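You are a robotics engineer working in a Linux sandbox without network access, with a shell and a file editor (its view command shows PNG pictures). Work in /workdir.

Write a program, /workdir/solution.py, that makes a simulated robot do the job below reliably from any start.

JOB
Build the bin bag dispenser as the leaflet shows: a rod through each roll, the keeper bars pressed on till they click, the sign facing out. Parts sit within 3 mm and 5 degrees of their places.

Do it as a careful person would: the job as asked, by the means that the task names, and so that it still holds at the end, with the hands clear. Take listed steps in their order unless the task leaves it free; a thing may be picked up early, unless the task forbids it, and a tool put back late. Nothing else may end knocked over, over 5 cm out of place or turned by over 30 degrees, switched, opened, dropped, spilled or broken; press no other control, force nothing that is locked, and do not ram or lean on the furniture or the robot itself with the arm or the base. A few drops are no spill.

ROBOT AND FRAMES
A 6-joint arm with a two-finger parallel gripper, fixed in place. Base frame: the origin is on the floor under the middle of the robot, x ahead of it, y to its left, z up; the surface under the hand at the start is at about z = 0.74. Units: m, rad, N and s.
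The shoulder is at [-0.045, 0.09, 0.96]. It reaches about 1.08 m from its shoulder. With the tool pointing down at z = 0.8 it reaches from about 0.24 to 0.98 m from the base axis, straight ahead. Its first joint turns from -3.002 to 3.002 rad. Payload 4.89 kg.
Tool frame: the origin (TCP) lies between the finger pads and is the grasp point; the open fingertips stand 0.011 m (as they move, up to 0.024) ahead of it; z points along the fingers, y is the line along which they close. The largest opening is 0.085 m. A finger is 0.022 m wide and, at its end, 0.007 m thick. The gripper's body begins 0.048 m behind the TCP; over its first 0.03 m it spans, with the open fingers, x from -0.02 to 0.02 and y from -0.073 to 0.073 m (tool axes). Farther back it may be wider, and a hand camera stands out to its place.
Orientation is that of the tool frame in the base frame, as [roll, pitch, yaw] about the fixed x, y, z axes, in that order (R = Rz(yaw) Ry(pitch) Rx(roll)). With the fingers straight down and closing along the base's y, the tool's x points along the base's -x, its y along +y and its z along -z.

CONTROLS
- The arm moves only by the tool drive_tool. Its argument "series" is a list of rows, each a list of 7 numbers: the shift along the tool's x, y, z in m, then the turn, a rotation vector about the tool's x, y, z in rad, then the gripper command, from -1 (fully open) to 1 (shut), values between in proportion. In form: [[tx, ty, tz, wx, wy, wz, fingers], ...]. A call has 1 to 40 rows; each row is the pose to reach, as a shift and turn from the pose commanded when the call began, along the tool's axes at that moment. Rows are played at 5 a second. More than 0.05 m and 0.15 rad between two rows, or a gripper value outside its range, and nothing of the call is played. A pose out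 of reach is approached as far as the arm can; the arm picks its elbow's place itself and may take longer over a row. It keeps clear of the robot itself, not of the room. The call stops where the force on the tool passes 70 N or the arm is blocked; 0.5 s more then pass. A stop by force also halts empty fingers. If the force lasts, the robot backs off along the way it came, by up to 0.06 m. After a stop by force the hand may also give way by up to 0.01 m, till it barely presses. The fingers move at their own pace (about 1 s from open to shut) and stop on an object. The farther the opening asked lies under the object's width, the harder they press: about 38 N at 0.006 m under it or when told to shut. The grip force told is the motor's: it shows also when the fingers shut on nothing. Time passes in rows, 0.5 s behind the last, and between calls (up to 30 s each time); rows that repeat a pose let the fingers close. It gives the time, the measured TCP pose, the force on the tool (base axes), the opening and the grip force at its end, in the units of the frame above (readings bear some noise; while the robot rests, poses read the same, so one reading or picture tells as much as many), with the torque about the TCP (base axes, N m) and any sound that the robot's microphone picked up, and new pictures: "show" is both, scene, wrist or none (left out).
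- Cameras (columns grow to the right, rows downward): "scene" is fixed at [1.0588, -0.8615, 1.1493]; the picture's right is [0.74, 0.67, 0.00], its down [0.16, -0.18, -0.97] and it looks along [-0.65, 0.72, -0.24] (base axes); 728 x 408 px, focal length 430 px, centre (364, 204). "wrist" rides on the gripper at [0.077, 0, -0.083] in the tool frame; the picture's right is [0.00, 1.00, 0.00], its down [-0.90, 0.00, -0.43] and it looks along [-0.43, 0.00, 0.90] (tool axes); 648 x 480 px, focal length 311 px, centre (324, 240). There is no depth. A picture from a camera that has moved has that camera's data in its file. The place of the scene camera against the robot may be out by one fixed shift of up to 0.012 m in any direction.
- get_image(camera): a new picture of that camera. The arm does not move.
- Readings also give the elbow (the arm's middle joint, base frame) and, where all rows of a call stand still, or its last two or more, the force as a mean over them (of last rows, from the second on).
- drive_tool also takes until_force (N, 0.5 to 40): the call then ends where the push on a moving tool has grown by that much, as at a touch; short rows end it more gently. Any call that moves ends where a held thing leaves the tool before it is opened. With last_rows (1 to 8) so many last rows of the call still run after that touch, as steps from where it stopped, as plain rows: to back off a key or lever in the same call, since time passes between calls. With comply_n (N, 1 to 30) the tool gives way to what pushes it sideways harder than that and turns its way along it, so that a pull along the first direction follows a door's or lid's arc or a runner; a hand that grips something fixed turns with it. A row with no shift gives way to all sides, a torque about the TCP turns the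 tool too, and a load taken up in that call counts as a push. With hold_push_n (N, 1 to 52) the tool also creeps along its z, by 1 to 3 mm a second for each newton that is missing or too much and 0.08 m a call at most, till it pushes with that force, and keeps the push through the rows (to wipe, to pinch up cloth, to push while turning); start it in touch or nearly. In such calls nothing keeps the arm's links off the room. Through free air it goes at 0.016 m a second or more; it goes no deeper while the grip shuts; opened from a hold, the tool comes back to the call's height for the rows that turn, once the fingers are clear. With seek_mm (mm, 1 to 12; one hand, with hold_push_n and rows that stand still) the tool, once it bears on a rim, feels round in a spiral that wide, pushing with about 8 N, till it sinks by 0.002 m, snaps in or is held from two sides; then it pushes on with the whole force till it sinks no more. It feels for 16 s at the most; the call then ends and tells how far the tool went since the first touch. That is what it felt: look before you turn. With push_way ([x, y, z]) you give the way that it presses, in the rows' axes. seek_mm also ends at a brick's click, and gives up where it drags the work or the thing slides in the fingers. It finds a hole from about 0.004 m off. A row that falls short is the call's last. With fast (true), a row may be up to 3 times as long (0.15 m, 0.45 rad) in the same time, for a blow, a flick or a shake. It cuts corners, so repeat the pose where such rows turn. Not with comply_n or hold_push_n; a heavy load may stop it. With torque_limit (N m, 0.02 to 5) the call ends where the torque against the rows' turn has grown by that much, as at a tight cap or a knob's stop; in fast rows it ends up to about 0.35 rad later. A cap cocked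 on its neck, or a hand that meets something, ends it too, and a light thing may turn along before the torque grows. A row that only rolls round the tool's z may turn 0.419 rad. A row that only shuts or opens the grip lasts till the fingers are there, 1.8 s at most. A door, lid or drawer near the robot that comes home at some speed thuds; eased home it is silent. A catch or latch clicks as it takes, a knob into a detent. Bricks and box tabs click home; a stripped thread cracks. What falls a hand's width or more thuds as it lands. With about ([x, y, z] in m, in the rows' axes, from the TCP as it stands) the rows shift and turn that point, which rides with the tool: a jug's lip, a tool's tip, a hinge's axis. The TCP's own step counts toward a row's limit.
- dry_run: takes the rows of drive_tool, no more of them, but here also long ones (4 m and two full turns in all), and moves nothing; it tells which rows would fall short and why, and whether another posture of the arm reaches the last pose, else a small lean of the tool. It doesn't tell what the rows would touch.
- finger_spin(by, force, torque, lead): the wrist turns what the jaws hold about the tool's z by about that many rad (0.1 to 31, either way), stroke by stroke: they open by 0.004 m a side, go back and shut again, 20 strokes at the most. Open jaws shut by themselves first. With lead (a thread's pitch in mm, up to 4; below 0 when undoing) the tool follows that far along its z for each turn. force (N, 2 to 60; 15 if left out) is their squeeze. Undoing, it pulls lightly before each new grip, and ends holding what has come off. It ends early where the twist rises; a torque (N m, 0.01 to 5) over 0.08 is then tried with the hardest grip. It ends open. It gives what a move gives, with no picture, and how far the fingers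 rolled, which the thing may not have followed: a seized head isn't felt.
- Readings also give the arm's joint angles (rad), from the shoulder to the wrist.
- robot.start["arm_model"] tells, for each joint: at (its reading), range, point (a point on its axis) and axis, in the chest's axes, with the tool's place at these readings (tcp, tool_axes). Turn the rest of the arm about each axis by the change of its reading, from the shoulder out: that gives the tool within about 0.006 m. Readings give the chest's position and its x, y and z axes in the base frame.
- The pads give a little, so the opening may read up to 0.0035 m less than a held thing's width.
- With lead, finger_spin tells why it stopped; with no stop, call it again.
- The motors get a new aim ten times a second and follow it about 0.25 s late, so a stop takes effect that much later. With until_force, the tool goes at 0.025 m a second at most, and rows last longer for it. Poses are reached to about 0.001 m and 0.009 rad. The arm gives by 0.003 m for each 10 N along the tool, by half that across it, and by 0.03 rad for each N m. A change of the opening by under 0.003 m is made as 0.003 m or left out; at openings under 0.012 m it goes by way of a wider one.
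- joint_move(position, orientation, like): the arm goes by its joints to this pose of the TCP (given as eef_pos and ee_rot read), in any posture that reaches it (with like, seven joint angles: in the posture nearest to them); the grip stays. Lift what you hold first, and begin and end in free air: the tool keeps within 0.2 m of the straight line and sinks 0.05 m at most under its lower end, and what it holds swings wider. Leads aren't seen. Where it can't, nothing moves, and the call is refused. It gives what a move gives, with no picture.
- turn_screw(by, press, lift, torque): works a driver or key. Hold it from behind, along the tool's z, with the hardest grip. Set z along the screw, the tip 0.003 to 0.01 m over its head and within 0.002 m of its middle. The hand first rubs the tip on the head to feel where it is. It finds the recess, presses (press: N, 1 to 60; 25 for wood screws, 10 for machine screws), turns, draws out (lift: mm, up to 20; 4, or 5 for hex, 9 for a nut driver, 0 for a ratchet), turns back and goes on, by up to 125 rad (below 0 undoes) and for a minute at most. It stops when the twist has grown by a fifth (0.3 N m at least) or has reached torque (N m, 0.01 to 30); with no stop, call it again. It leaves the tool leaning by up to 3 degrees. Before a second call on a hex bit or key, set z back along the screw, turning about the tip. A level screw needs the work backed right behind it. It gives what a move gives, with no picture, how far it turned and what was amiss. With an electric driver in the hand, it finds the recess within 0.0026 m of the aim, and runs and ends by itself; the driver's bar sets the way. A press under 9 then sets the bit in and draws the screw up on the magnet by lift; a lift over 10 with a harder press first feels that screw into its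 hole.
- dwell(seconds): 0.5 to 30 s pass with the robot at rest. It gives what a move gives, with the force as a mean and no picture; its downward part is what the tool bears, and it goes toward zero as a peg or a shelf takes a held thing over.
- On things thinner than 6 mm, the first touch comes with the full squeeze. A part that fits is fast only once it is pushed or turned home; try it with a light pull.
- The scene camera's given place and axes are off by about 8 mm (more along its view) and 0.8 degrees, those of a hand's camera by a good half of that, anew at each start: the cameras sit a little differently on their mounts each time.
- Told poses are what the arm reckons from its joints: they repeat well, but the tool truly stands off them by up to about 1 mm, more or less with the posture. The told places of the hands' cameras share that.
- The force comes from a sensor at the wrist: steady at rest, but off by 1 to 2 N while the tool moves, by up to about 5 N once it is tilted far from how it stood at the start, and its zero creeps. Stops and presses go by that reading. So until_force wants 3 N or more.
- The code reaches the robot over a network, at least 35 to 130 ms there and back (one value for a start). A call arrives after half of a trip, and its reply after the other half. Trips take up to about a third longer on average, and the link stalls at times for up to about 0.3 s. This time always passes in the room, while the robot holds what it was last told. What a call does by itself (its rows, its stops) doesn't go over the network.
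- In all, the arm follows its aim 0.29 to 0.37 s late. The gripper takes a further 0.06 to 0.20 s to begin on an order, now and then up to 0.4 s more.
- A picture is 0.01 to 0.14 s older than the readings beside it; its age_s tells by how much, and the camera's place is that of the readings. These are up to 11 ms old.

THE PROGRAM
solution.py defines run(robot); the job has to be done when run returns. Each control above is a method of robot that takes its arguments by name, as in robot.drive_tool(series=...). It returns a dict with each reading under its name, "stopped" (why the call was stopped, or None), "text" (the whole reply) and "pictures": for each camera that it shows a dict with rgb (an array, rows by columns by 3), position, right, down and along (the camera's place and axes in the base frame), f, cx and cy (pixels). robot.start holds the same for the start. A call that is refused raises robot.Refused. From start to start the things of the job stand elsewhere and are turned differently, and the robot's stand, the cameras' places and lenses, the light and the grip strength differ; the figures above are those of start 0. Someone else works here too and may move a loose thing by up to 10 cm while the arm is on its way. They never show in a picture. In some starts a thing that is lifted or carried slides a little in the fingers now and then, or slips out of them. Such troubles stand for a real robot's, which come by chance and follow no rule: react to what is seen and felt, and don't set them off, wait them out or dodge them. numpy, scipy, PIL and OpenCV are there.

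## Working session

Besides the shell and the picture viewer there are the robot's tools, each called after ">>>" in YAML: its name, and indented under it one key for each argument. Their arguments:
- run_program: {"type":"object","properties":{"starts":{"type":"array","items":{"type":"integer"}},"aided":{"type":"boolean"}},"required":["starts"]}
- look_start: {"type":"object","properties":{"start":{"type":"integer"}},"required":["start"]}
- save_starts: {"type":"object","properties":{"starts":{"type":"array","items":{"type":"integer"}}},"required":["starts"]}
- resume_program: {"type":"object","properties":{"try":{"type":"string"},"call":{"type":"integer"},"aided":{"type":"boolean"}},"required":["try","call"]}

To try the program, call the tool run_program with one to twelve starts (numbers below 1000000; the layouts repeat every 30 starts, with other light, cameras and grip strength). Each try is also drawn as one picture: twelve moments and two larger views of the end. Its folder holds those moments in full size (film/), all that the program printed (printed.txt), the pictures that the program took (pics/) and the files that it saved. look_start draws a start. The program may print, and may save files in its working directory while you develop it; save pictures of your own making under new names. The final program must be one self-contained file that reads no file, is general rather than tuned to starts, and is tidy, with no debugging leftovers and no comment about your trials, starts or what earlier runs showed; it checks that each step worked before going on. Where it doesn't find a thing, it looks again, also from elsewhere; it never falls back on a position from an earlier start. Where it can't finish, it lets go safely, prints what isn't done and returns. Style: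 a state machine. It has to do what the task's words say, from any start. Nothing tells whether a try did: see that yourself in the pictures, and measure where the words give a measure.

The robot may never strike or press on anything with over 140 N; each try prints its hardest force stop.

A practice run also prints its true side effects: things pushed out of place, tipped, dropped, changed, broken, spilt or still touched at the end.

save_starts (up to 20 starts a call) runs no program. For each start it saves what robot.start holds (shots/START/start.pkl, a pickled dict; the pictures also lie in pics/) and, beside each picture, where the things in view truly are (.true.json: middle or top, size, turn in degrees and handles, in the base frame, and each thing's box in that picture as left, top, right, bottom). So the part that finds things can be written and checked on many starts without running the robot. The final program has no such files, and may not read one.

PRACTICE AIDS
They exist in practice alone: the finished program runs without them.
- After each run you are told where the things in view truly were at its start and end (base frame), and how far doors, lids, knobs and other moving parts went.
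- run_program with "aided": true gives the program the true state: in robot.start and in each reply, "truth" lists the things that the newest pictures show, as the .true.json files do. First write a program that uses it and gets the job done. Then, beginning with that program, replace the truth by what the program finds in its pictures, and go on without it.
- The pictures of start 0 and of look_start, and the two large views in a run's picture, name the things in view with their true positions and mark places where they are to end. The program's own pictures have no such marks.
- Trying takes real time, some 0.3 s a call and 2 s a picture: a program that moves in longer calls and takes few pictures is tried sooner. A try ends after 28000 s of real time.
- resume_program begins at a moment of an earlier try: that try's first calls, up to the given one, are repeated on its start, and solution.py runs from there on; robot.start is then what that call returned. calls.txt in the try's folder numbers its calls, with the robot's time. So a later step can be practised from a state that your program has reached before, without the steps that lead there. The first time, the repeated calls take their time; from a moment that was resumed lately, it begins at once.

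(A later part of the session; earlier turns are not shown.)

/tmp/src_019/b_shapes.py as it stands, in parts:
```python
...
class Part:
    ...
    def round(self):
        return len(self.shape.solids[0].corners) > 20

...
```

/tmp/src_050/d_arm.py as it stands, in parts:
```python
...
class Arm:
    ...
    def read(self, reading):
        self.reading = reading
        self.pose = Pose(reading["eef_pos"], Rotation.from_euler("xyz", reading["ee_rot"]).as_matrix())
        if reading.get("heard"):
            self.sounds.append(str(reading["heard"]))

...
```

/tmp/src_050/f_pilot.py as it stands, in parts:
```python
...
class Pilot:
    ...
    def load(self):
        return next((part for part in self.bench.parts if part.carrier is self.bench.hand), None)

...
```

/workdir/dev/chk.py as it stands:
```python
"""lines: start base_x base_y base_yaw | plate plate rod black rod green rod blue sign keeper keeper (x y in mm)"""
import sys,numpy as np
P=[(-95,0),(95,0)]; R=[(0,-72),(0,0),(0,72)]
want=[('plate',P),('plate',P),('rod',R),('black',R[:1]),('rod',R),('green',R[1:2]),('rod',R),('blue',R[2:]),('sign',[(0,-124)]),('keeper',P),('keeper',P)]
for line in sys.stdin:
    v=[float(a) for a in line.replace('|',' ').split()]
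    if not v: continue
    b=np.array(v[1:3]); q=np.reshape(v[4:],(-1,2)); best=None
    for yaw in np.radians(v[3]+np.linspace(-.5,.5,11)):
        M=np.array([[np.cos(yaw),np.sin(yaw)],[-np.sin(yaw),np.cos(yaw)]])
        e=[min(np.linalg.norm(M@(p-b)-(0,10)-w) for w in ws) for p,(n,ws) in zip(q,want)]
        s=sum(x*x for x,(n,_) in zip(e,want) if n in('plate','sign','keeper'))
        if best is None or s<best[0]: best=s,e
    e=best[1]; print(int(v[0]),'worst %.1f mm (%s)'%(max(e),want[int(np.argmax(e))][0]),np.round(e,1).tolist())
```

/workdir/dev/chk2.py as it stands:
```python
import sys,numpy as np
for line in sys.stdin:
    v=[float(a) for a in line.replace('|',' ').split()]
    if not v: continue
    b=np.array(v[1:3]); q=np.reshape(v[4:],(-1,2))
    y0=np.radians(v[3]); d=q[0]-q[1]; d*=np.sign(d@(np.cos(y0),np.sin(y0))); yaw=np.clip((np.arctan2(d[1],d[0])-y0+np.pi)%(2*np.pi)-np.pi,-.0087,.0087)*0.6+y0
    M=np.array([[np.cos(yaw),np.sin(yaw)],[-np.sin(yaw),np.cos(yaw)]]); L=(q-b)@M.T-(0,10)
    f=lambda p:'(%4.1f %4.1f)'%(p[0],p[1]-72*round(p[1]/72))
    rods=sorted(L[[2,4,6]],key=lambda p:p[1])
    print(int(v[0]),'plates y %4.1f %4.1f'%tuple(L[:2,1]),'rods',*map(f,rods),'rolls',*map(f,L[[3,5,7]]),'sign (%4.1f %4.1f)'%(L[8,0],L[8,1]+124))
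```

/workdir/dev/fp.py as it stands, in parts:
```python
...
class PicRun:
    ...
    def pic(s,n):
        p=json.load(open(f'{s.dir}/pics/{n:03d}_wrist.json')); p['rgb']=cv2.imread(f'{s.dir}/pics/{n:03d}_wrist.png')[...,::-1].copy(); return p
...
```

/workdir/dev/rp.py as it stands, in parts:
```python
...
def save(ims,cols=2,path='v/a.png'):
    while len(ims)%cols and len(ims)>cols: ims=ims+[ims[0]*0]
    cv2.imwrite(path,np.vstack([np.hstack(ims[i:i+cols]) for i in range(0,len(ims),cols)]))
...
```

```bash
cd /workdir; cat > /tmp/dist.py <<'EOF'
import pickle,glob,numpy as np
rows=[]
for f in sorted(glob.glob('runs/0[2-4]*/rec.pkl')):
    rec,_=pickle.load(open(f,'rb')); ts=rec[-1][2].get('truth') or []
    for k in range(len(rec)-1,max(len(rec)-8,0),-1):
        if len(rec[k][2].get('truth') or [])>len(ts): ts=rec[k][2]['truth']
    g=lambda n:[t for t in ts if t['name']==n]
    if not g('dispenser base') or len(g('side plate'))<2 or len(g('rod'))<3: continue
    b=g('dispenser base')[0]; y0=np.radians(b['yaw']); P=np.array([t['centre'][:2] for t in g('side plate')])
    M=np.array([[np.cos(y0),np.sin(y0)],[-np.sin(y0),np.cos(y0)]]); L=lambda t:(M@(np.array(t['centre'][:2])-b['centre'][:2]))*1000-(0,10)
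    pl=sorted((L(t) for t in g('side plate')),key=lambda p:p[0]); rods=sorted((L(t) for t in g('rod')),key=lambda p:p[1])
    try: rolls=[L(g(c+' bag roll')[0]) for c in('black','green','blue')]
    except IndexError: continue
    r=[pl[0][1],pl[1][1]]+[p[1]-72*k for p,k in zip(rods,(-1,0,1))]+[p[1]-72*k for p,k in zip(rolls,(-1,0,1))]+[L(t)[1]+124 for t in g('colour sign')][:1]
    if len(r)==9 and max(map(abs,r[:8]))<5: rows.append(r+[abs(b['yaw'])>90]); 
print(b)
A=np.array(rows); A[abs(A[:,8])>5,8]=np.nan; print(len(A))
np.set_printoptions(precision=2,suppress=True,linewidth=150)
for nm,S in(('all',A),('front to robot',A[A[:,9]==0]),('front away',A[A[:,9]==1])):
    print(nm,len(S),'\n mean',np.nanmean(S[:,:9],0),'\n sd  ',np.nanstd(S[:,:9],0),'\n roll-rod',(S[:,5:8]-S[:,2:5]).mean(0),(S[:,5:8]-S[:,2:5]).std(0),'rod-plate',(S[:,2:5]-S[:,:2].mean(1,keepdims=True)).mean(0),(S[:,2:5]-S[:,:2].mean(1,keepdims=True)).std(0),'plate mean sd',S[:,:2].mean(1).std())
print(np.sort(abs(A[:,5:8]).ravel())[-12:])
EOF
python /tmp/dist.py; grep -n "def base_shape" -A22 src/b_shapes.py; grep -n "def plate_shape" -A14 src/b_shapes.py
```

```text
{'name': 'dispenser base', 'centre': [0.514, 0.423, 0.752], 'size': [0.224, 0.248, 0.024], 'yaw': -51.0, 'tilt': 0, 'foot_top_z': [0.74, 0.764]}
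54
all 54 
 mean [ 0.19 -0.07  0.14 -0.09  0.24  0.5   0.21  0.23  0.25] 
 sd   [0.79 0.76 0.62 0.7  0.78 0.89 0.85 1.01 0.82] 
 roll-rod [ 0.36  0.31 -0.01] [0.78 0.77 0.88] rod-plate [ 0.08 -0.15  0.18] [0.48 0.52 0.58] plate mean sd 0.5632909990938938
front to robot 43 
 mean [ 0.22  0.08  0.24 -0.03  0.36  0.65  0.24  0.21  0.14] 
 sd   [0.81 0.73 0.59 0.71 0.73 0.77 0.86 1.09 0.44] 
 roll-rod [ 0.4   0.27 -0.15] [0.8  0.79 0.83] rod-plate [ 0.09 -0.18  0.21] [0.47 0.53 0.56] plate mean sd 0.5294767312569474
front away 11 
 mean [ 0.04 -0.67 -0.27 -0.35 -0.25 -0.07  0.1   0.29  0.74] 
 sd   [0.68 0.58 0.55 0.57 0.79 1.08 0.79 0.62 1.63] 
 roll-rod [0.2  0.45 0.54] [0.66 0.67 0.87] rod-plate [ 0.04 -0.04  0.06] [0.53 0.45 0.64] plate mean sd 0.5376318247058223
[1.79 1.79 1.8  1.89 1.89 1.95 2.02 2.04 2.07 2.19 2.65 2.73]
135:def base_shape():
136-    solids = [box(span(0.112), span(0.124, -0.010), (0, FLOOR), PALE),
137-              box(span(0.0795), span(0.0063, SIGN_SLOT_Y), (FLOOR, SIGN_SLOT_TOP), SLATE)]
138-    solids += [box(span(0.0083, x), span(0.1094), (FLOOR, CHANNEL_TOP), SLATE) for x in span(CHANNEL_X)]
139-    return Shape(solids)
140-
141-
142-def plate_shape():
143-    half, foot, bevel, notch = 0.105, 0.002, 0.003, (NOTCH_PITCH - TOOTH) / 2
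144-    body = [(foot - half, 0), (half - foot, 0), (half, foot), (half, NOTCH_FLOOR), (-half, NOTCH_FLOOR), (-half, foot)]
145-    cuts = [-half] + [y + s * notch for y in (-NOTCH_PITCH, 0, NOTCH_PITCH) for s in (-1, 1)] + [half]
146-    widths = [bevel] + [0.004] * 6 + [bevel]
147-    teeth = [[(a, NOTCH_FLOOR), (b, NOTCH_FLOOR), (b, PLATE_H - bevel), (b - wb, PLATE_H), (a + wa, PLATE_H),
148-              (a, PLATE_H - bevel)] for a, b, wa, wb in zip(cuts[::2], cuts[1::2], widths[::2], widths[1::2])]
149-    return Shape([Solid(outline, 0, *span(0.003), SLATE) for outline in [body] + teeth])
150-
151-
152-def sign_shape():
153-    """The print is on the side towards -x, with its blue field towards -y."""
154-    return Shape([box(span(0.002), span(SIGN_HALF), (0, SIGN_H), WHITE),
155-                  box((-0.00205, -0.002), span(0.0725), (0.002, SIGN_H - 0.002), PRINT)])
156-
157-
142:def plate_shape():
143-    half, foot, bevel, notch = 0.105, 0.002, 0.003, (NOTCH_PITCH - TOOTH) / 2
144-    body = [(foot - half, 0), (half - foot, 0), (half, foot), (half, NOTCH_FLOOR), (-half, NOTCH_FLOOR), (-half, foot)]
145-    cuts = [-half] + [y + s * notch for y in (-NOTCH_PITCH, 0, NOTCH_PITCH) for s in (-1, 1)] + [half]
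146-    widths = [bevel] + [0.004] * 6 + [bevel]
147-    teeth = [[(a, NOTCH_FLOOR), (b, NOTCH_FLOOR), (b, PLATE_H - bevel), (b - wb, PLATE_H), (a + wa, PLATE_H),
148-              (a, PLATE_H - bevel)] for a, b, wa, wb in zip(cuts[::2], cuts[1::2], widths[::2], widths[1::2])]
149-    return Shape([Solid(outline, 0, *span(0.003), SLATE) for outline in [body] + teeth])
150-
151-
152-def sign_shape():
153-    """The print is on the side towards -x, with its blue field towards -y."""
154-    return Shape([box(span(0.002), span(SIGN_HALF), (0, SIGN_H), WHITE),
155-                  box((-0.00205, -0.002), span(0.0725), (0.002, SIGN_H - 0.002), PRINT)])
156-
```

```bash
cd /workdir; python - <<'EOF'
import sys
sys.argv=sys.argv[:1]
exec(open('dev/fp.py').read())
for r in ('50_301','50_303'):
    P=PicRun(r); out=[]
    for n in P.ns:
        p=P.pic(n); im=p['rgb'].astype(float)[250:400,280:370]; g=((im[...,1]>1.25*im[...,0])&(im[...,1]>1.25*im[...,2])).mean()
        if g>0.45: out.append((n,round(g,2),np.round(p['position'],2).tolist()))
    print(r,out[:12])
EOF
```

```text
50_301 [(253, np.float64(0.5), [0.48, 0.77, 1.05]), (259, np.float64(0.6), [0.48, 0.76, 1.05]), (260, np.float64(0.6), [0.48, 0.77, 1.05]), (279, np.float64(0.5), [0.48, 0.77, 1.05]), (286, np.float64(0.56), [0.48, 0.77, 1.05]), (288, np.float64(0.56), [0.59, 0.24, 0.94]), (338, np.float64(0.78), [0.64, 0.32, 0.94]), (344, np.float64(1.0), [0.64, 0.32, 0.94]), (346, np.float64(1.0), [0.63, 0.48, 1.02]), (348, np.float64(1.0), [0.63, 0.49, 0.96]), (374, np.float64(0.78), [0.63, 0.49, 0.95])]
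50_303 [(199, np.float64(0.49), [0.26, 0.89, 1.06]), (206, np.float64(0.57), [0.26, 0.89, 1.06]), (207, np.float64(0.57), [0.26, 0.89, 1.06]), (226, np.float64(0.49), [0.26, 0.89, 1.06]), (233, np.float64(0.54), [0.26, 0.89, 1.06]), (235, np.float64(0.54), [0.48, 0.31, 0.94]), (286, np.float64(0.82), [0.55, 0.38, 0.94]), (292, np.float64(1.0), [0.55, 0.38, 0.94]), (294, np.float64(1.0), [0.51, 0.5, 1.02]), (297, np.float64(1.0), [0.51, 0.5, 0.96])]
```

```bash
cd /workdir; python - <<'EOF'
import sys
sys.argv=sys.argv[:1]
exec(open('dev/fp.py').read())
ims=[]
for r,ns in (('50_301',(253,259,None,286)),('50_303',(199,206,None,233))):
    P=PicRun(r); print([n for n in P.ns if ns[0]<=n<=ns[3]])
    for n in ns:
        if n is None: n=[k for k in P.ns if k>ns[1]+1][0]
        im=cv2.resize(P.pic(n)['rgb'][...,::-1],(432,320)); cv2.putText(im,str(n),(5,18),0,0.6,(0,255,255),2); ims.append(im)
save(ims,4)
EOF
```

```text
[253, 259, 260, 268, 270, 273, 275, 277, 279, 286]
[199, 206, 207, 215, 217, 219, 222, 224, 226, 233]
```

View /workdir/v/a.png

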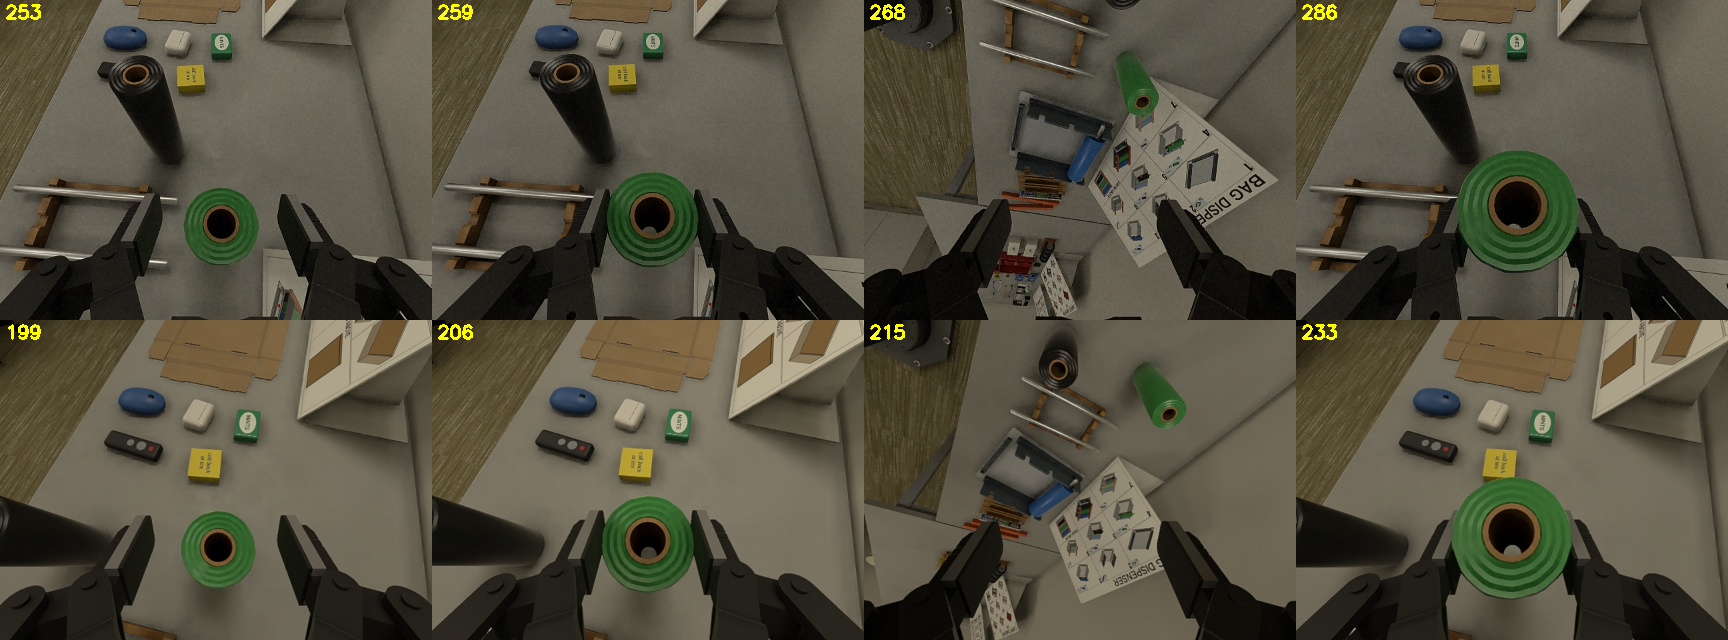

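>>> run_program:
  starts: [308,309,310,311,312,313,314,315]

```text
start 308: the program ran to its end; ended at 936 s after 427 calls; force stops 0; side effects: none; picture: runs/051_start308/film.png
truly, at the start (base frame, m): dispenser base middle [0.424, 0.315, 0.752], turned -41.0 degrees; side plate middle [0.562, 0.21, 0.779], turned -39.0 degrees; side plate middle [0.597, 0.182, 0.779], turned -39.0 degrees; rod middle [0.245, 0.483, 0.76], turned -40.0 degrees; black bag roll middle [0.205, 0.55, 0.822], turned -18.0 degrees; rod middle [0.276, 0.457, 0.76], turned -40.0 degrees; green bag roll middle [0.273, 0.641, 0.822], turned 113.0 degrees; rod middle [0.306, 0.432, 0.76], turned -40.0 degrees; blue bag roll middle [0.124, 0.608, 0.822], turned 82.0 degrees; colour sign middle [0.632, 0.153, 0.764], turned -129.0 degrees; keeper bar middle [0.754, 0.181, 0.748], turned 142.0 degrees; keeper bar middle [0.699, 0.014, 0.748], turned -28.0 degrees; rod rest middle [0.276, 0.457, 0.751], turned 50.0 degrees; notepad middle [0.113, 0.742, 0.75], turned -35.0 degrees
truly, at the end (base frame, m): dispenser base middle [0.424, 0.315, 0.752], turned -41.0 degrees; side plate middle [0.502, 0.26, 0.781], turned -41.0 degrees; side plate middle [0.36, 0.385, 0.781], turned -41.0 degrees; rod middle [0.384, 0.268, 0.796], turned 49.0 degrees; black bag roll middle [0.383, 0.269, 0.792], turned 48.0 degrees; rod middle [0.477, 0.376, 0.796], turned 49.0 degrees; green bag roll middle [0.43, 0.323, 0.792], turned -131.0 degrees; rod middle [0.431, 0.323, 0.796], turned 49.0 degrees; blue bag roll middle [0.478, 0.377, 0.792], turned 49.0 degrees; colour sign middle [0.348, 0.229, 0.766], turned -41.0 degrees; keeper bar middle [0.502, 0.26, 0.815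], turned -41.0 degrees; keeper bar middle [0.36, 0.385, 0.815], turned 139.0 degrees; plate rack middle [0.597, 0.182, 0.75], turned -39.0 degrees; dispenser leaflet middle [0.663, 0.488, 0.873], turned -37.0 degrees; rod rest middle [0.277, 0.457, 0.751], turned 50.0 degrees
Setback while trying to hang the roll in its notches: the rod does not go into its notches.
The dispenser is built.

start 309: the program ran to its end; ended at 877 s after 414 calls; force stops 0; side effects: none; picture: runs/051_start309/film.png
truly, at the start (base frame, m): dispenser base middle [0.527, 0.509, 0.752], turned -39.0 degrees; side plate middle [0.617, 0.339, 0.779], turned -56.0 degrees; side plate middle [0.642, 0.302, 0.779], turned -56.0 degrees; rod middle [0.301, 0.682, 0.76], turned -38.0 degrees; black bag roll middle [0.133, 0.669, 0.822], turned 104.0 degrees; rod middle [0.332, 0.657, 0.76], turned -38.0 degrees; green bag roll middle [0.414, 0.875, 0.822], turned 92.0 degrees; rod middle [0.364, 0.632, 0.76], turned -38.0 degrees; blue bag roll middle [0.26, 0.814, 0.822], turned 4.0 degrees; colour sign middle [0.667, 0.265, 0.764], turned -146.0 degrees; keeper bar middle [0.711, 0.206, 0.748], turned -45.0 degrees; keeper bar middle [0.878, 0.24, 0.748], turned 113.0 degrees; plate rack middle [0.642, 0.302, 0.75], turned -56.0 degrees
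truly, at the end (base frame, m): dispenser base middle [0.527, 0.509, 0.752], turned -39.0 degrees; side plate middle [0.608, 0.457, 0.781], turned -39.0 degrees; side plate middle [0.46, 0.577, 0.781], turned -39.0 degrees; rod middle [0.534, 0.517, 0.796], turned -129.0 degrees; black bag roll middle [0.49, 0.462, 0.792], turned 51.0 degrees; rod middle [0.579, 0.573, 0.796], turned -129.0 degrees; green bag roll middle [0.533, 0.516, 0.792], turned -129.0 degrees; rod middle [0.489, 0.461, 0.796], turned 51.0 degrees; blue bag roll middle [0.579, 0.574, 0.792], turned -129.0 degrees; colour sign middle [0.455, 0.421, 0.766], turned -39.0 degrees; keeper bar middle [0.46, 0.577, 0.815], turned 141.0 degrees; keeper bar middle [0.608, 0.457, 0.815], turned -39.0 degrees; dispenser leaflet middle [0.712, 0.684, 0.873], turned -45.0 degrees; plate rack middle [0.642, 0.301, 0.75], turned -56.0 degrees
The dispenser is built.

start 310: the program ran to its end; ended at 939 s after 434 calls; force stops 0; side effects: none; picture: runs/051_start310/film.png
truly, at the start (base frame, m): dispenser base middle [0.454, 0.382, 0.752], turned -45.0 degrees; side plate middle [0.613, 0.271, 0.779], turned -48.0 degrees; side plate middle [0.643, 0.238, 0.779], turned -48.0 degrees; rod middle [0.293, 0.556, 0.76], turned -45.0 degrees; black bag roll middle [0.146, 0.502, 0.822], turned 117.0 degrees; rod middle [0.321, 0.528, 0.76], turned -45.0 degrees; green bag roll middle [0.302, 0.667, 0.822], turned 42.0 degrees; rod middle [0.349, 0.499, 0.76], turned -45.0 degrees; blue bag roll middle [0.193, 0.59, 0.822], turned 57.0 degrees; colour sign middle [0.674, 0.205, 0.764], turned -138.0 degrees; keeper bar middle [0.76, 0.198, 0.748], turned 140.0 degrees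; keeper bar middle [0.727, 0.072, 0.748], turned -44.0 degrees; plate rack middle [0.643, 0.238, 0.75], turned -48.0 degrees; rod rest middle [0.322, 0.527, 0.751], turned 45.0 degrees
truly, at the end (base frame, m): dispenser base middle [0.455, 0.382, 0.752], turned -45.0 degrees; side plate middle [0.53, 0.323, 0.781], turned -45.0 degrees; side plate middle [0.394, 0.455, 0.781], turned -45.0 degrees; rod middle [0.412, 0.338, 0.796], turned -134.0 degrees; black bag roll middle [0.411, 0.338, 0.792], turned -135.0 degrees; rod middle [0.512, 0.441, 0.796], turned -134.0 degrees; green bag roll middle [0.463, 0.39, 0.792], turned 45.0 degrees; rod middle [0.462, 0.389, 0.796], turned 46.0 degrees; blue bag roll middle [0.512, 0.441, 0.792], turned 46.0 degrees; colour sign middle [0.375, 0.3, 0.766], turned -44.0 degrees; keeper bar middle [0.53, 0.323, 0.815], turned 135.0 degrees; keeper bar middle [0.394, 0.455, 0.815], turned -45.0 degrees; dispenser leaflet middle [0.599, 0.604, 0.873], turned -40.0 degrees; plate rack middle [0.645, 0.236, 0.75], turned -48.0 degrees; rod rest middle [0.322, 0.527, 0.751], turned 45.0 degrees
The dispenser is built.

start 311: the program ran to its end; ended at 915 s after 418 calls; force stops 0; side effects: none; picture: runs/051_start311/film.png
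truly, at the start (base frame, m): dispenser base middle [0.481, 0.453, 0.752], turned -45.0 degrees; side plate middle [0.598, 0.322, 0.779], turned -45.0 degrees; side plate middle [0.629, 0.29, 0.779], turned -45.0 degrees; rod middle [0.293, 0.627, 0.76], turned -45.0 degrees; black bag roll middle [0.165, 0.595, 0.822], turned 29.0 degrees; rod middle [0.321, 0.598, 0.76], turned -45.0 degrees; green bag roll middle [0.228, 0.785, 0.822], turned 38.0 degrees; rod middle [0.349, 0.57, 0.76], turned -45.0 degrees; blue bag roll middle [0.347, 0.829, 0.822], turned -40.0 degrees; colour sign middle [0.661, 0.258, 0.764], turned -135.0 degrees; keeper bar middle [0.745, 0.098, 0.748], turned 149.0 degrees; keeper bar middle [0.699, 0.199, 0.748], turned 147.0 degrees; rod rest middle [0.322, 0.598, 0.751], turned 45.0 degrees
truly, at the end (base frame, m): dispenser base middle [0.481, 0.453, 0.752], turned -45.0 degrees; side plate middle [0.555, 0.393, 0.781], turned -45.0 degrees; side plate middle [0.421, 0.527, 0.781], turned -45.0 degrees; rod middle [0.437, 0.409, 0.796], turned -135.0 degrees; black bag roll middle [0.437, 0.41, 0.792], turned -135.0 degrees; rod middle [0.538, 0.511, 0.796], turned -135.0 degrees; green bag roll middle [0.488, 0.46, 0.792], turned -135.0 degrees; rod middle [0.487, 0.46, 0.796], turned -135.0 degrees; blue bag roll middle [0.537, 0.51, 0.792], turned 45.0 degrees; colour sign middle [0.401, 0.372, 0.766], turned -45.0 degrees; keeper bar middle [0.555, 0.393, 0.815], turned -45.0 degrees; keeper bar middle [0.421, 0.527, 0.815], turned -45.0 degrees; plate rack middle [0.629, 0.29, 0.75], turned -45.0 degrees; dispenser leaflet middle [0.676, 0.648, 0.873], turned -45.0 degrees; rod rest middle [0.322, 0.598, 0.751], turned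 45.0 degrees
The dispenser is built.

start 312: the program ran to its end; ended at 903 s after 440 calls; force stops 0; side effects: none; picture: runs/051_start312/film.png
truly, at the start (base frame, m): dispenser base middle [0.413, 0.445, 0.752], turned -44.0 degrees; side plate middle [0.504, 0.301, 0.779], turned -55.0 degrees; side plate middle [0.53, 0.264, 0.779], turned -55.0 degrees; rod middle [0.207, 0.583, 0.76], turned -54.0 degrees; black bag roll middle [0.165, 0.69, 0.822], turned 53.0 degrees; rod middle [0.231, 0.55, 0.76], turned -54.0 degrees; green bag roll middle [0.12, 0.61, 0.822], turned 14.0 degrees; rod middle [0.254, 0.518, 0.76], turned -54.0 degrees; blue bag roll middle [0.012, 0.668, 0.822], turned -149.0 degrees; colour sign middle [0.556, 0.228, 0.764], turned -145.0 degrees; keeper bar middle [0.633, 0.216, 0.748], turned -45.0 degrees; keeper bar middle [0.758, 0.28, 0.748], turned -48.0 degrees; slide clicker middle [-0.018, 0.76, 0.749], turned -49.0 degrees; travel mouse middle [-0.103, 0.81, 0.754], turned -40.0 degrees; earbud case middle [-0.018, 0.887, 0.751], turned -53.0 degrees; notepad middle [0.078, 0.849, 0.75], turned -35.0 degrees
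truly, at the end (base frame, m): dispenser base middle [0.413, 0.445, 0.752], turned -44.0 degrees; side plate middle [0.489, 0.387, 0.781], turned -44.0 degrees; side plate middle [0.352, 0.518, 0.781], turned -44.0 degrees; rod middle [0.371, 0.4, 0.796], turned 46.0 degrees; black bag roll middle [0.371, 0.401, 0.792], turned 46.0 degrees; rod middle [0.47, 0.505, 0.796], turned -134.0 degrees; green bag roll middle [0.422, 0.453, 0.792], turned -134.0 degrees; rod middle [0.42, 0.453, 0.796], turned -134.0 degrees; blue bag roll middle [0.472, 0.505, 0.792], turned -134.0 degrees; colour sign middle [0.335, 0.363, 0.766], turned -44.0 degrees; keeper bar middle [0.489, 0.387, 0.815], turned -44.0 degrees; keeper bar middle [0.352, 0.518, 0.815], turned -44.0 degrees; dispenser leaflet middle [0.565, 0.642, 0.873], turned -45.0 degrees; plate rack middle [0.531, 0.263, 0.75], turned -54.0 degrees; rod rest middle [0.232, 0.549, 0.751], turned 36.0 degrees
The dispenser is built.

start 313: the program ran to its end; ended at 908 s after 420 calls; force stops 0; side effects: none; picture: runs/051_start313/film.png
truly, at the start (base frame, m): dispenser base middle [0.465, 0.446, 0.752], turned 47.0 degrees; side plate middle [0.613, 0.32, 0.779], turned -42.0 degrees; side plate middle [0.647, 0.29, 0.779], turned -42.0 degrees; rod middle [0.332, 0.668, 0.76], turned -51.0 degrees; black bag roll middle [0.262, 0.711, 0.822], turned 47.0 degrees; rod middle [0.357, 0.637, 0.76], turned -51.0 degrees; green bag roll middle [0.205, 0.659, 0.822], turned -32.0 degrees; rod middle [0.382, 0.606, 0.76], turned -51.0 degrees; blue bag roll middle [0.334, 0.798, 0.822], turned 60.0 degrees; colour sign middle [0.68, 0.26, 0.764], turned -132.0 degrees; keeper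 bar middle [0.767, 0.275, 0.748], turned -45.0 degrees; keeper bar middle [0.75, 0.177, 0.748], turned -39.0 degrees; plate rack middle [0.647, 0.29, 0.75], turned -42.0 degrees
truly, at the end (base frame, m): dispenser base middle [0.465, 0.446, 0.752], turned 47.0 degrees; side plate middle [0.522, 0.522, 0.781], turned 47.0 degrees; side plate middle [0.392, 0.384, 0.781], turned 47.0 degrees; rod middle [0.51, 0.404, 0.796], turned -43.0 degrees; black bag roll middle [0.511, 0.405, 0.792], turned 137.0 degrees; rod middle [0.405, 0.502, 0.796], turned -43.0 degrees; green bag roll middle [0.457, 0.454, 0.792], turned 137.0 degrees; rod middle [0.458, 0.453, 0.796], turned 137.0 degrees; blue bag roll middle [0.405, 0.503, 0.792], turned 137.0 degrees; colour sign middle [0.548, 0.368, 0.766], turned 47.0 degrees; keeper bar middle [0.392, 0.384, 0.815], turned -133.0 degrees; keeper bar middle [0.522, 0.522, 0.815], turned -133.0 degrees; dispenser leaflet middle [0.699, 0.672, 0.873], turned -44.0 degrees; rod rest middle [0.357, 0.637, 0.751], turned 39.0 degrees; plate rack middle [0.646, 0.291, 0.75], turned -42.0 degrees
The dispenser is built.

start 314: the program ran to its end; ended at 905 s after 438 calls; force stops 0; side effects: none; picture: runs/051_start314/film.png
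truly, at the start (base frame, m): dispenser base middle [0.485, 0.381, 0.752], turned -135.0 degrees; side plate middle [0.631, 0.293, 0.779], turned -48.0 degrees; side plate middle [0.661, 0.259, 0.779], turned -48.0 degrees; rod middle [0.308, 0.559, 0.76], turned -43.0 degrees; black bag roll middle [0.341, 0.729, 0.822], turned 174.0 degrees; rod middle [0.337, 0.531, 0.76], turned -43.0 degrees; green bag roll middle [0.204, 0.705, 0.822], turned 134.0 degrees; rod middle [0.366, 0.504, 0.76], turned -43.0 degrees; blue bag roll middle [0.164, 0.582, 0.822], turned -92.0 degrees; colour sign middle [0.691, 0.226, 0.764], turned -138.0 degrees; keeper bar middle [0.846, 0.136, 0.748], turned -36.0 degrees; keeper bar middle [0.716, 0.156, 0.748], turned 144.0 degrees; plate rack middle [0.661, 0.259, 0.75], turned -48.0 degrees; dispenser leaflet middle [0.691, 0.558, 0.873], turned -46.0 degrees; rod rest middle [0.338, 0.53, 0.751], turned 47.0 degrees
truly, at the end (base frame, m): dispenser base middle [0.485, 0.381, 0.752], turned -135.0 degrees; side plate middle [0.425, 0.306, 0.781], turned -135.0 degrees; side plate middle [0.56, 0.441, 0.781], turned -135.0 degrees; rod middle [0.493, 0.374, 0.796], turned -45.0 degrees; black bag roll middle [0.443, 0.424, 0.792], turned -45.0 degrees; rod middle [0.544, 0.324, 0.796], turned 135.0 degrees; green bag roll middle [0.493, 0.373, 0.792], turned 135.0 degrees; rod middle [0.441, 0.424, 0.796], turned -45.0 degrees; blue bag roll middle [0.544, 0.323, 0.792], turned -45.0 degrees; colour sign middle [0.405, 0.461, 0.766], turned -135.0 degrees; keeper bar middle [0.425, 0.306, 0.815], turned -135.0 degrees; keeper bar middle [0.56, 0.441, 0.815], turned -135.0 degrees; rod rest middle [0.338, 0.53, 0.751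], turned 47.0 degrees; plate rack middle [0.661, 0.259, 0.75], turned -48.0 degrees; dispenser leaflet middle [0.691, 0.558, 0.873], turned -46.0 degrees
The dispenser is built.

start 315: the program ran to its end; ended at 851 s after 429 calls; force stops 0; side effects: none; picture: runs/051_start315/film.png
truly, at the start (base frame, m): dispenser base middle [0.598, 0.462, 0.752], turned -44.0 degrees; side plate middle [0.664, 0.271, 0.779], turned -50.0 degrees; side plate middle [0.693, 0.237, 0.779], turned -50.0 degrees; rod middle [0.345, 0.64, 0.76], turned -43.0 degrees; black bag roll middle [0.347, 0.433, 0.822], turned 26.0 degrees; rod middle [0.374, 0.613, 0.76], turned -43.0 degrees; green bag roll middle [0.28, 0.758, 0.822], turned 91.0 degrees; rod middle [0.403, 0.585, 0.76], turned -43.0 degrees; blue bag roll middle [0.274, 0.476, 0.822], turned -125.0 degrees; colour sign middle [0.722, 0.203, 0.764], turned -140.0 degrees; keeper bar middle [0.849, 0.171, 0.748], turned -44.0 degrees; keeper bar middle [0.768, 0.158, 0.748], turned -52.0 degrees; rod rest middle [0.375, 0.612, 0.751], turned 47.0 degrees; dispenser leaflet middle [0.747, 0.648, 0.873], turned -45.0 degrees; plate rack middle [0.693, 0.237, 0.75], turned -50.0 degrees
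truly, at the end (base frame, m): dispenser base middle [0.598, 0.462, 0.752], turned -44.0 degrees; side plate middle [0.673, 0.403, 0.781], turned -44.0 degrees; side plate middle [0.537, 0.535, 0.781], turned -44.0 degrees; rod middle [0.555, 0.417, 0.796], turned 46.0 degrees; black bag roll middle [0.556, 0.417, 0.792], turned -134.0 degrees; rod middle [0.655, 0.52, 0.796], turned 46.0 degrees; green bag roll middle [0.606, 0.47, 0.792], turned 46.0 degrees; rod middle [0.606, 0.47, 0.796], turned -134.0 degrees; blue bag roll middle [0.654, 0.521, 0.792], turned -134.0 degrees; colour sign middle [0.518, 0.381, 0.766], turned -44.0 degrees; keeper bar middle [0.537, 0.535, 0.815], turned 136.0 degrees; keeper bar middle [0.673, 0.403, 0.815], turned -44.0 degrees; dispenser leaflet middle [0.747, 0.648, 0.873], turned -45.0 degrees; plate rack middle [0.693, 0.236, 0.75], turned -50.0 degrees
The dispenser is built.
```

```bash
cd /workdir; cat > /tmp/t51.txt <<'EOF'
308 424 315 -41 | 502 260 360 385 384 268 383 269 477 376 430 323 431 323 478 377 348 229 502 260 360 385
309 527 509 -39 | 608 457 460 577 534 517 490 462 579 573 533 516 489 461 579 574 455 421 460 577 608 457
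310 455 382 -45 | 530 323 394 455 412 338 411 338 512 441 463 390 462 389 512 441 375 300 530 323 394 455
311 481 453 -45 | 555 393 421 527 437 409 437 410 538 511 488 460 487 460 537 510 401 372 555 393 421 527
312 413 445 -44 | 489 387 352 518 371 400 371 401 470 505 422 453 420 453 472 505 335 363 489 387 352 518
313 465 446 47 | 522 522 392 384 510 404 511 405 405 502 457 454 458 453 405 503 548 368 392 384 522 522
314 485 381 -135 | 425 306 560 441 493 374 443 424 544 324 493 373 441 424 544 323 405 461 425 306 560 441
315 598 462 -44 | 673 403 537 535 555 417 556 417 655 520 606 470 606 470 654 521 518 381 537 535 673 403
EOF
python dev/chk.py < /tmp/t51.txt; python dev/chk2.py < /tmp/t51.txt; python - <<'EOF'
import cv2,glob,numpy as np
ims=[]
for d in sorted(glob.glob('runs/05[01]_start*')):
    f=sorted(glob.glob(d+'/pics/*_wrist.png'))[-1]; im=cv2.imread(f)[:330,110:540]; im=cv2.resize(im,(344,264)); cv2.putText(im,d[-3:],(5,18),0,0.6,(0,255,255),2); ims.append(im)
cv2.imwrite('v/a.png',np.vstack([np.hstack(ims[i:i+4]) for i in range(0,16,4)]))
EOF
```

```text
308 worst 1.3 mm (rod) [0.3, 0.7, 1.1, 0.5, 1.3, 0.8, 0.6, 0.5, 0.8, 0.3, 0.7]
309 worst 2.4 mm (black) [1.0, 0.5, 0.7, 2.4, 0.5, 0.8, 1.1, 1.4, 0.5, 0.5, 1.0]
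310 worst 1.3 mm (green) [0.5, 0.8, 0.5, 0.6, 0.7, 1.3, 0.1, 0.7, 0.7, 0.5, 0.8]
311 worst 2.2 mm (blue) [0.4, 0.3, 0.3, 0.9, 0.9, 0.1, 1.1, 2.2, 0.5, 0.4, 0.3]
312 worst 2.5 mm (blue) [0.6, 0.8, 0.9, 1.2, 0.8, 2.2, 0.8, 2.5, 0.9, 0.6, 0.8]
313 worst 1.8 mm (black) [0.9, 0.6, 0.5, 1.8, 0.4, 1.4, 0.3, 0.8, 0.2, 0.6, 0.9]
314 worst 2.0 mm (black) [0.8, 0.8, 0.9, 2.0, 1.4, 1.3, 0.9, 1.0, 0.9, 0.8, 0.8]
315 worst 1.4 mm (black) [0.2, 0.5, 0.7, 1.4, 0.7, 1.3, 1.3, 1.3, 0.7, 0.5, 0.2]
308 plates y  0.0  0.5 rods ( 0.9  0.3) (-0.0  0.6) (-0.3 -1.2) rolls (-0.5  0.4) (-0.8 -0.0) (-0.2  0.2) sign (-0.5 -0.8)
309 plates y  0.6  0.6 rods ( 0.7  0.8) ( 0.4  0.6) ( 0.1  0.5) rolls ( 0.8  2.2) ( 0.3 -0.8) (-0.5  1.2) sign (-0.5  0.3)
310 plates y  0.8 -1.0 rods ( 0.4  0.5) ( 0.1 -0.1) (-1.0  0.0) rolls (-0.3 -0.2) ( 0.1  1.3) (-1.0  0.0) sign ( 0.8 -0.6)
311 plates y -0.1 -0.1 rods (-0.0 -0.2) (-0.7 -0.8) (-0.7 -0.7) rolls (-0.7  0.5) ( 0.0 -0.1) (-0.7 -2.1) sign ( 0.7  0.2)
312 plates y  0.8  0.4 rods ( 0.9  0.5) (-0.5  0.6) (-0.4  0.8) rolls ( 0.2  1.2) ( 1.0  2.0) ( 1.0  2.1) sign ( 0.5  0.8)
313 plates y  0.4  0.8 rods ( 0.2  0.4) ( 0.3 -0.1) (-0.2  0.1) rolls ( 1.6  0.4) ( 0.4  1.3) ( 0.5  0.8) sign (-0.1  0.1)
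314 plates y  0.6  0.6 rods ( 0.7  0.5) (-0.7  0.6) (-1.4  0.0) rolls (-0.7  1.9) ( 0.0  1.3) (-0.7  0.7) sign (-0.0  0.9)
315 plates y -0.2 -0.0 rods ( 0.4 -0.2) ( 0.2  1.3) ( 0.6 -0.7) rolls ( 1.1  0.5) ( 0.2  1.3) (-0.8 -0.7) sign (-1.1  0.2)
```

View /workdir/v/a.png

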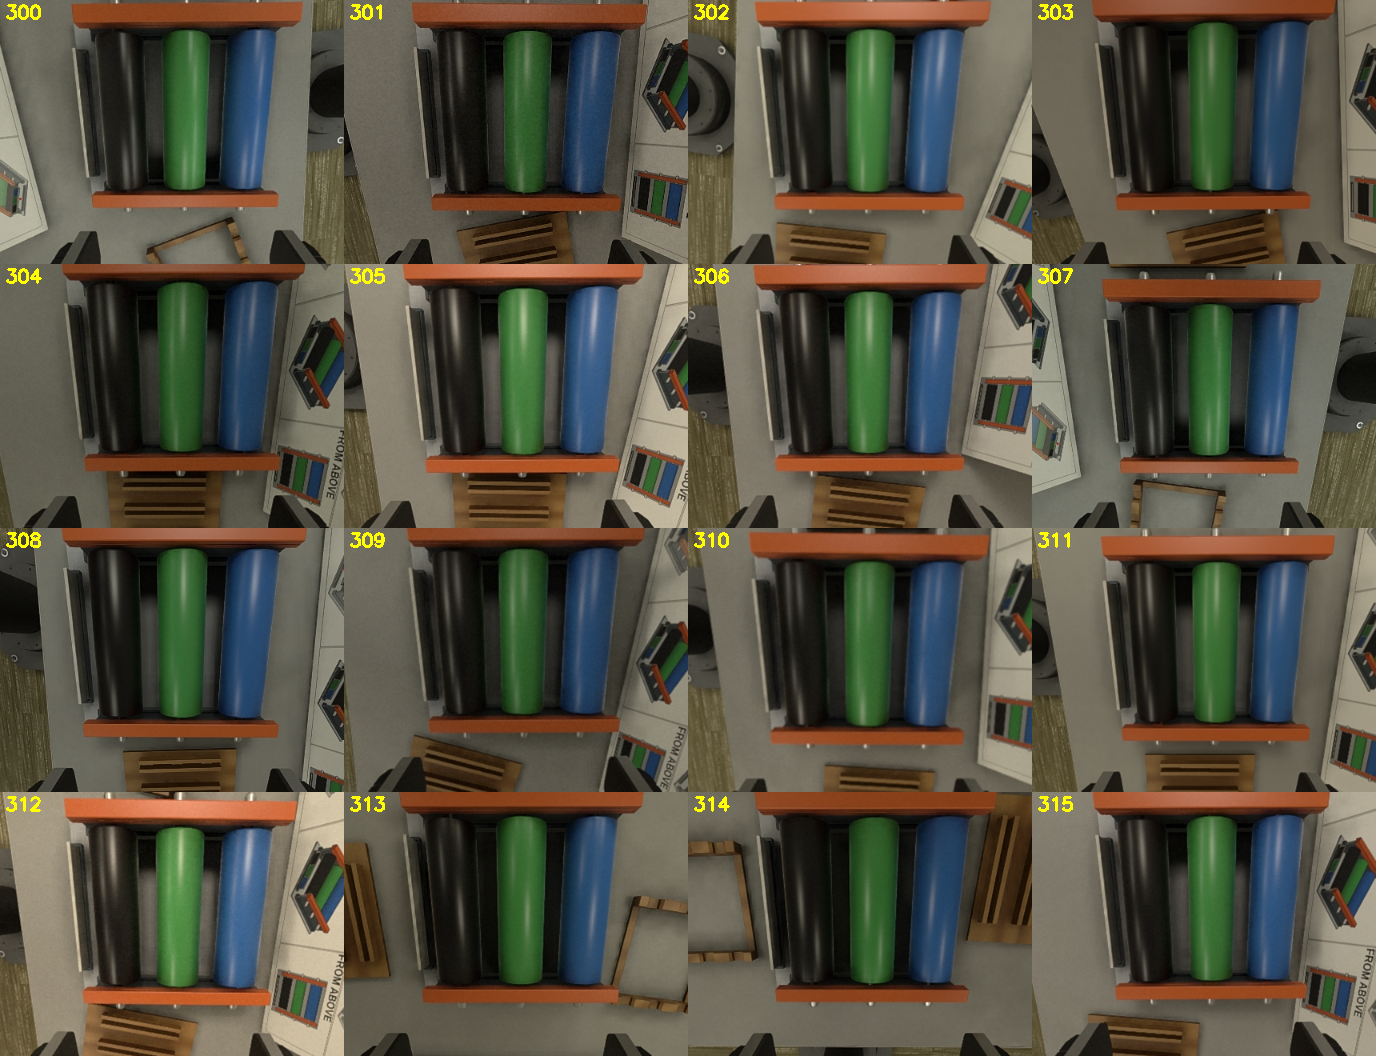

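```bash
cd /workdir; cat > /tmp/mv2.py <<'EOF'
import pickle,glob,numpy as np
N=0
for f in sorted(glob.glob('runs/*/rec.pkl')):
    try: rec,_=pickle.load(open(f,'rb'))
    except Exception as e: continue
    N+=1; first={}; out=[]; touched=[]; pos=None; flagged=[]
    for n,(name,kw,l) in enumerate(rec):
        pos=l.get('eef_pos',pos)
        if pos is not None and pos[2]<0.95: touched.append(pos)
        for t in l.get('truth') or []:
            k=t['name']
            if 'roll' not in k and k!='keeper bar': continue
            c=np.array(t['centre']); seen=first.setdefault(k,[])
            if all(np.linalg.norm(c-s)>0.015 for s in seen):
                if len(seen)>=(2 if k=='keeper bar' else 1) and abs(c[2]-seen[0][2])<0.003 and min(np.linalg.norm(c-s) for s in seen[:2])<0.12:
                    s=min(seen[:2],key=lambda s:np.linalg.norm(c-s))
                    d=min([np.linalg.norm((np.array(p)-s)[:2]) for p in touched] or [9])
                    if k not in flagged: out.append((k,n,(c-s).round(3).tolist(),round(d,2))); flagged.append(k)
                seen.append(c)
    if out: print(f.split('/')[1],out)
print(N)
EOF
python /tmp/mv2.py | cut -c1-170 | tail -32; cat runs/*/printed.txt | grep -c "no longer in its place\|not where it was"
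```

```text
021_start2 [('keeper bar', 110, [-0.003, 0.035, 0.0], np.float64(0.03))]
022_start13 [('blue bag roll', 115, [0.061, 0.095, -0.001], np.float64(0.0))]
025_start21 [('keeper bar', 356, [0.013, 0.04, 0.0], np.float64(0.04))]
027_start24 [('blue bag roll', 153, [-0.013, 0.009, 0.001], np.float64(0.0))]
027_start29 [('keeper bar', 313, [0.012, 0.019, 0.0], np.float64(0.04))]
029_start17 [('blue bag roll', 87, [0.036, 0.021, 0.0], np.float64(0.0))]
031_start5 [('keeper bar', 39, [-0.012, -0.012, 0.0], np.float64(0.01))]
032_start5 [('keeper bar', 14, [-0.064, -0.067, 0.0], np.float64(0.01))]
033_start11 [('keeper bar', 90, [0.002, -0.046, 0.0], np.float64(0.1))]
033_start15 [('keeper bar', 128, [-0.011, 0.012, 0.0], np.float64(0.04))]
035_start131 [('green bag roll', 171, [-0.012, -0.026, 0.0], np.float64(0.0))]
037_start25 [('keeper bar', 153, [-0.028, 0.007, 0.0], np.float64(0.04))]
038_start22 [('keeper bar', 83, [-0.018, 0.024, 0.0], np.float64(0.01))]
043_start26 [('keeper bar', 134, [0.026, 0.069, 0.0], np.float64(0.04))]
049_start213 [('keeper bar', 450, [-0.024, 0.018, 0.0], np.float64(0.04))]
049_start216 [('keeper bar', 398, [0.028, 0.052, 0.0], np.float64(0.14))]
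049_start227 [('keeper bar', 377, [0.052, 0.01, 0.0], np.float64(0.04))]
049_start239 [('keeper bar', 398, [0.016, -0.002, 0.002], np.float64(0.04))]
142
91
```

```bash
cd /workdir; cat > /tmp/mv3.py <<'EOF'
import pickle,glob,numpy as np,collections
names=collections.Counter()
for f in sorted(glob.glob('runs/*/rec.pkl')):
    try: rec,_=pickle.load(open(f,'rb'))
    except Exception as e: continue
    first={}; out={}; low=None
    for n,(name,kw,l) in enumerate(rec):
        pos=l.get('eef_pos')
        if low is None and pos is not None and pos[2]<0.83: low=n
        ts=l.get('truth') or []
        for t in ts:
            k=t['name']; c=np.array(t['centre']); seen=first.setdefault(k,[])
            cap={'rod':3,'side plate':2,'keeper bar':2}.get(k,1)
            if all(np.linalg.norm(c-s)>0.008 for s in seen):
                job=cap>1 or 'roll' in k or k in('colour sign','plate rack','rod rest','dispenser base','dispenser leaflet')
                if len(seen)>=cap and (low is None or not job): out.setdefault(k,(n,(c-seen[0]).round(3).tolist()))
                seen.append(c)
    names.update(first.keys())
    if out: print(f.split('/')[1],out)
print(names)
EOF
python /tmp/mv3.py | cut -c1-600 | tail -12; grep -n "MOVE\|shove\|nudge" dev/*.py dev/*.sh | head
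```

```text
042_start22 {'dust drawer': (58, [-0.06, -0.06, 0.0])}
043_start26 {'dust drawer': (150, [0.06, 0.06, 0.0])}
044_start20 {'dust drawer': (221, [-0.06, -0.06, 0.0]), 'sweeper wheel': (222, [0.037, -0.036, 0.0])}
045_start24 {'dust drawer': (75, [0.06, 0.06, 0.0]), 'sweeper wheel': (93, [0.037, -0.037, 0.0])}
048_start208 {'dust drawer': (16, [0.06, 0.06, 0.0])}
049_start213 {'sweeper wheel': (442, [0.037, -0.036, 0.0]), 'dust drawer': (489, [0.06, 0.06, 0.0])}
049_start216 {'sweeper wheel': (389, [0.037, -0.036, 0.0]), 'dust drawer': (393, [-0.06, -0.06, 0.0]), 'notepad': (687, [-0.008, 0.005, 0.0])}
049_start224 {'sweeper wheel': (172, [0.037, -0.036, 0.0])}
049_start227 {'sweeper wheel': (367, [0.037, -0.037, 0.0]), 'dust drawer': (424, [-0.06, -0.06, 0.0])}
049_start231 {'dust drawer': (425, [0.06, 0.06, 0.0]), 'sweeper wheel': (635, [0.037, -0.036, 0.0])}
049_start239 {'sweeper wheel': (438, [0.037, -0.037, 0.0]), 'dust drawer': (447, [0.06, 0.06, 0.0])}
Counter({'dispenser base': 142, 'side plate': 142, 'rod': 142, 'black bag roll': 142, 'green bag roll': 142, 'blue bag roll': 142, 'colour sign': 142, 'keeper bar': 142, 'rod rest': 142, 'dispenser leaflet': 142, 'plate rack': 142, 'slide clicker': 132, 'notepad': 129, 'travel mouse': 109, 'earbud case': 106, 'mint tin': 82, 'sweeper wheel': 77, 'dust drawer': 75, 'brush roller': 60, 'wheel cradle': 22})
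```

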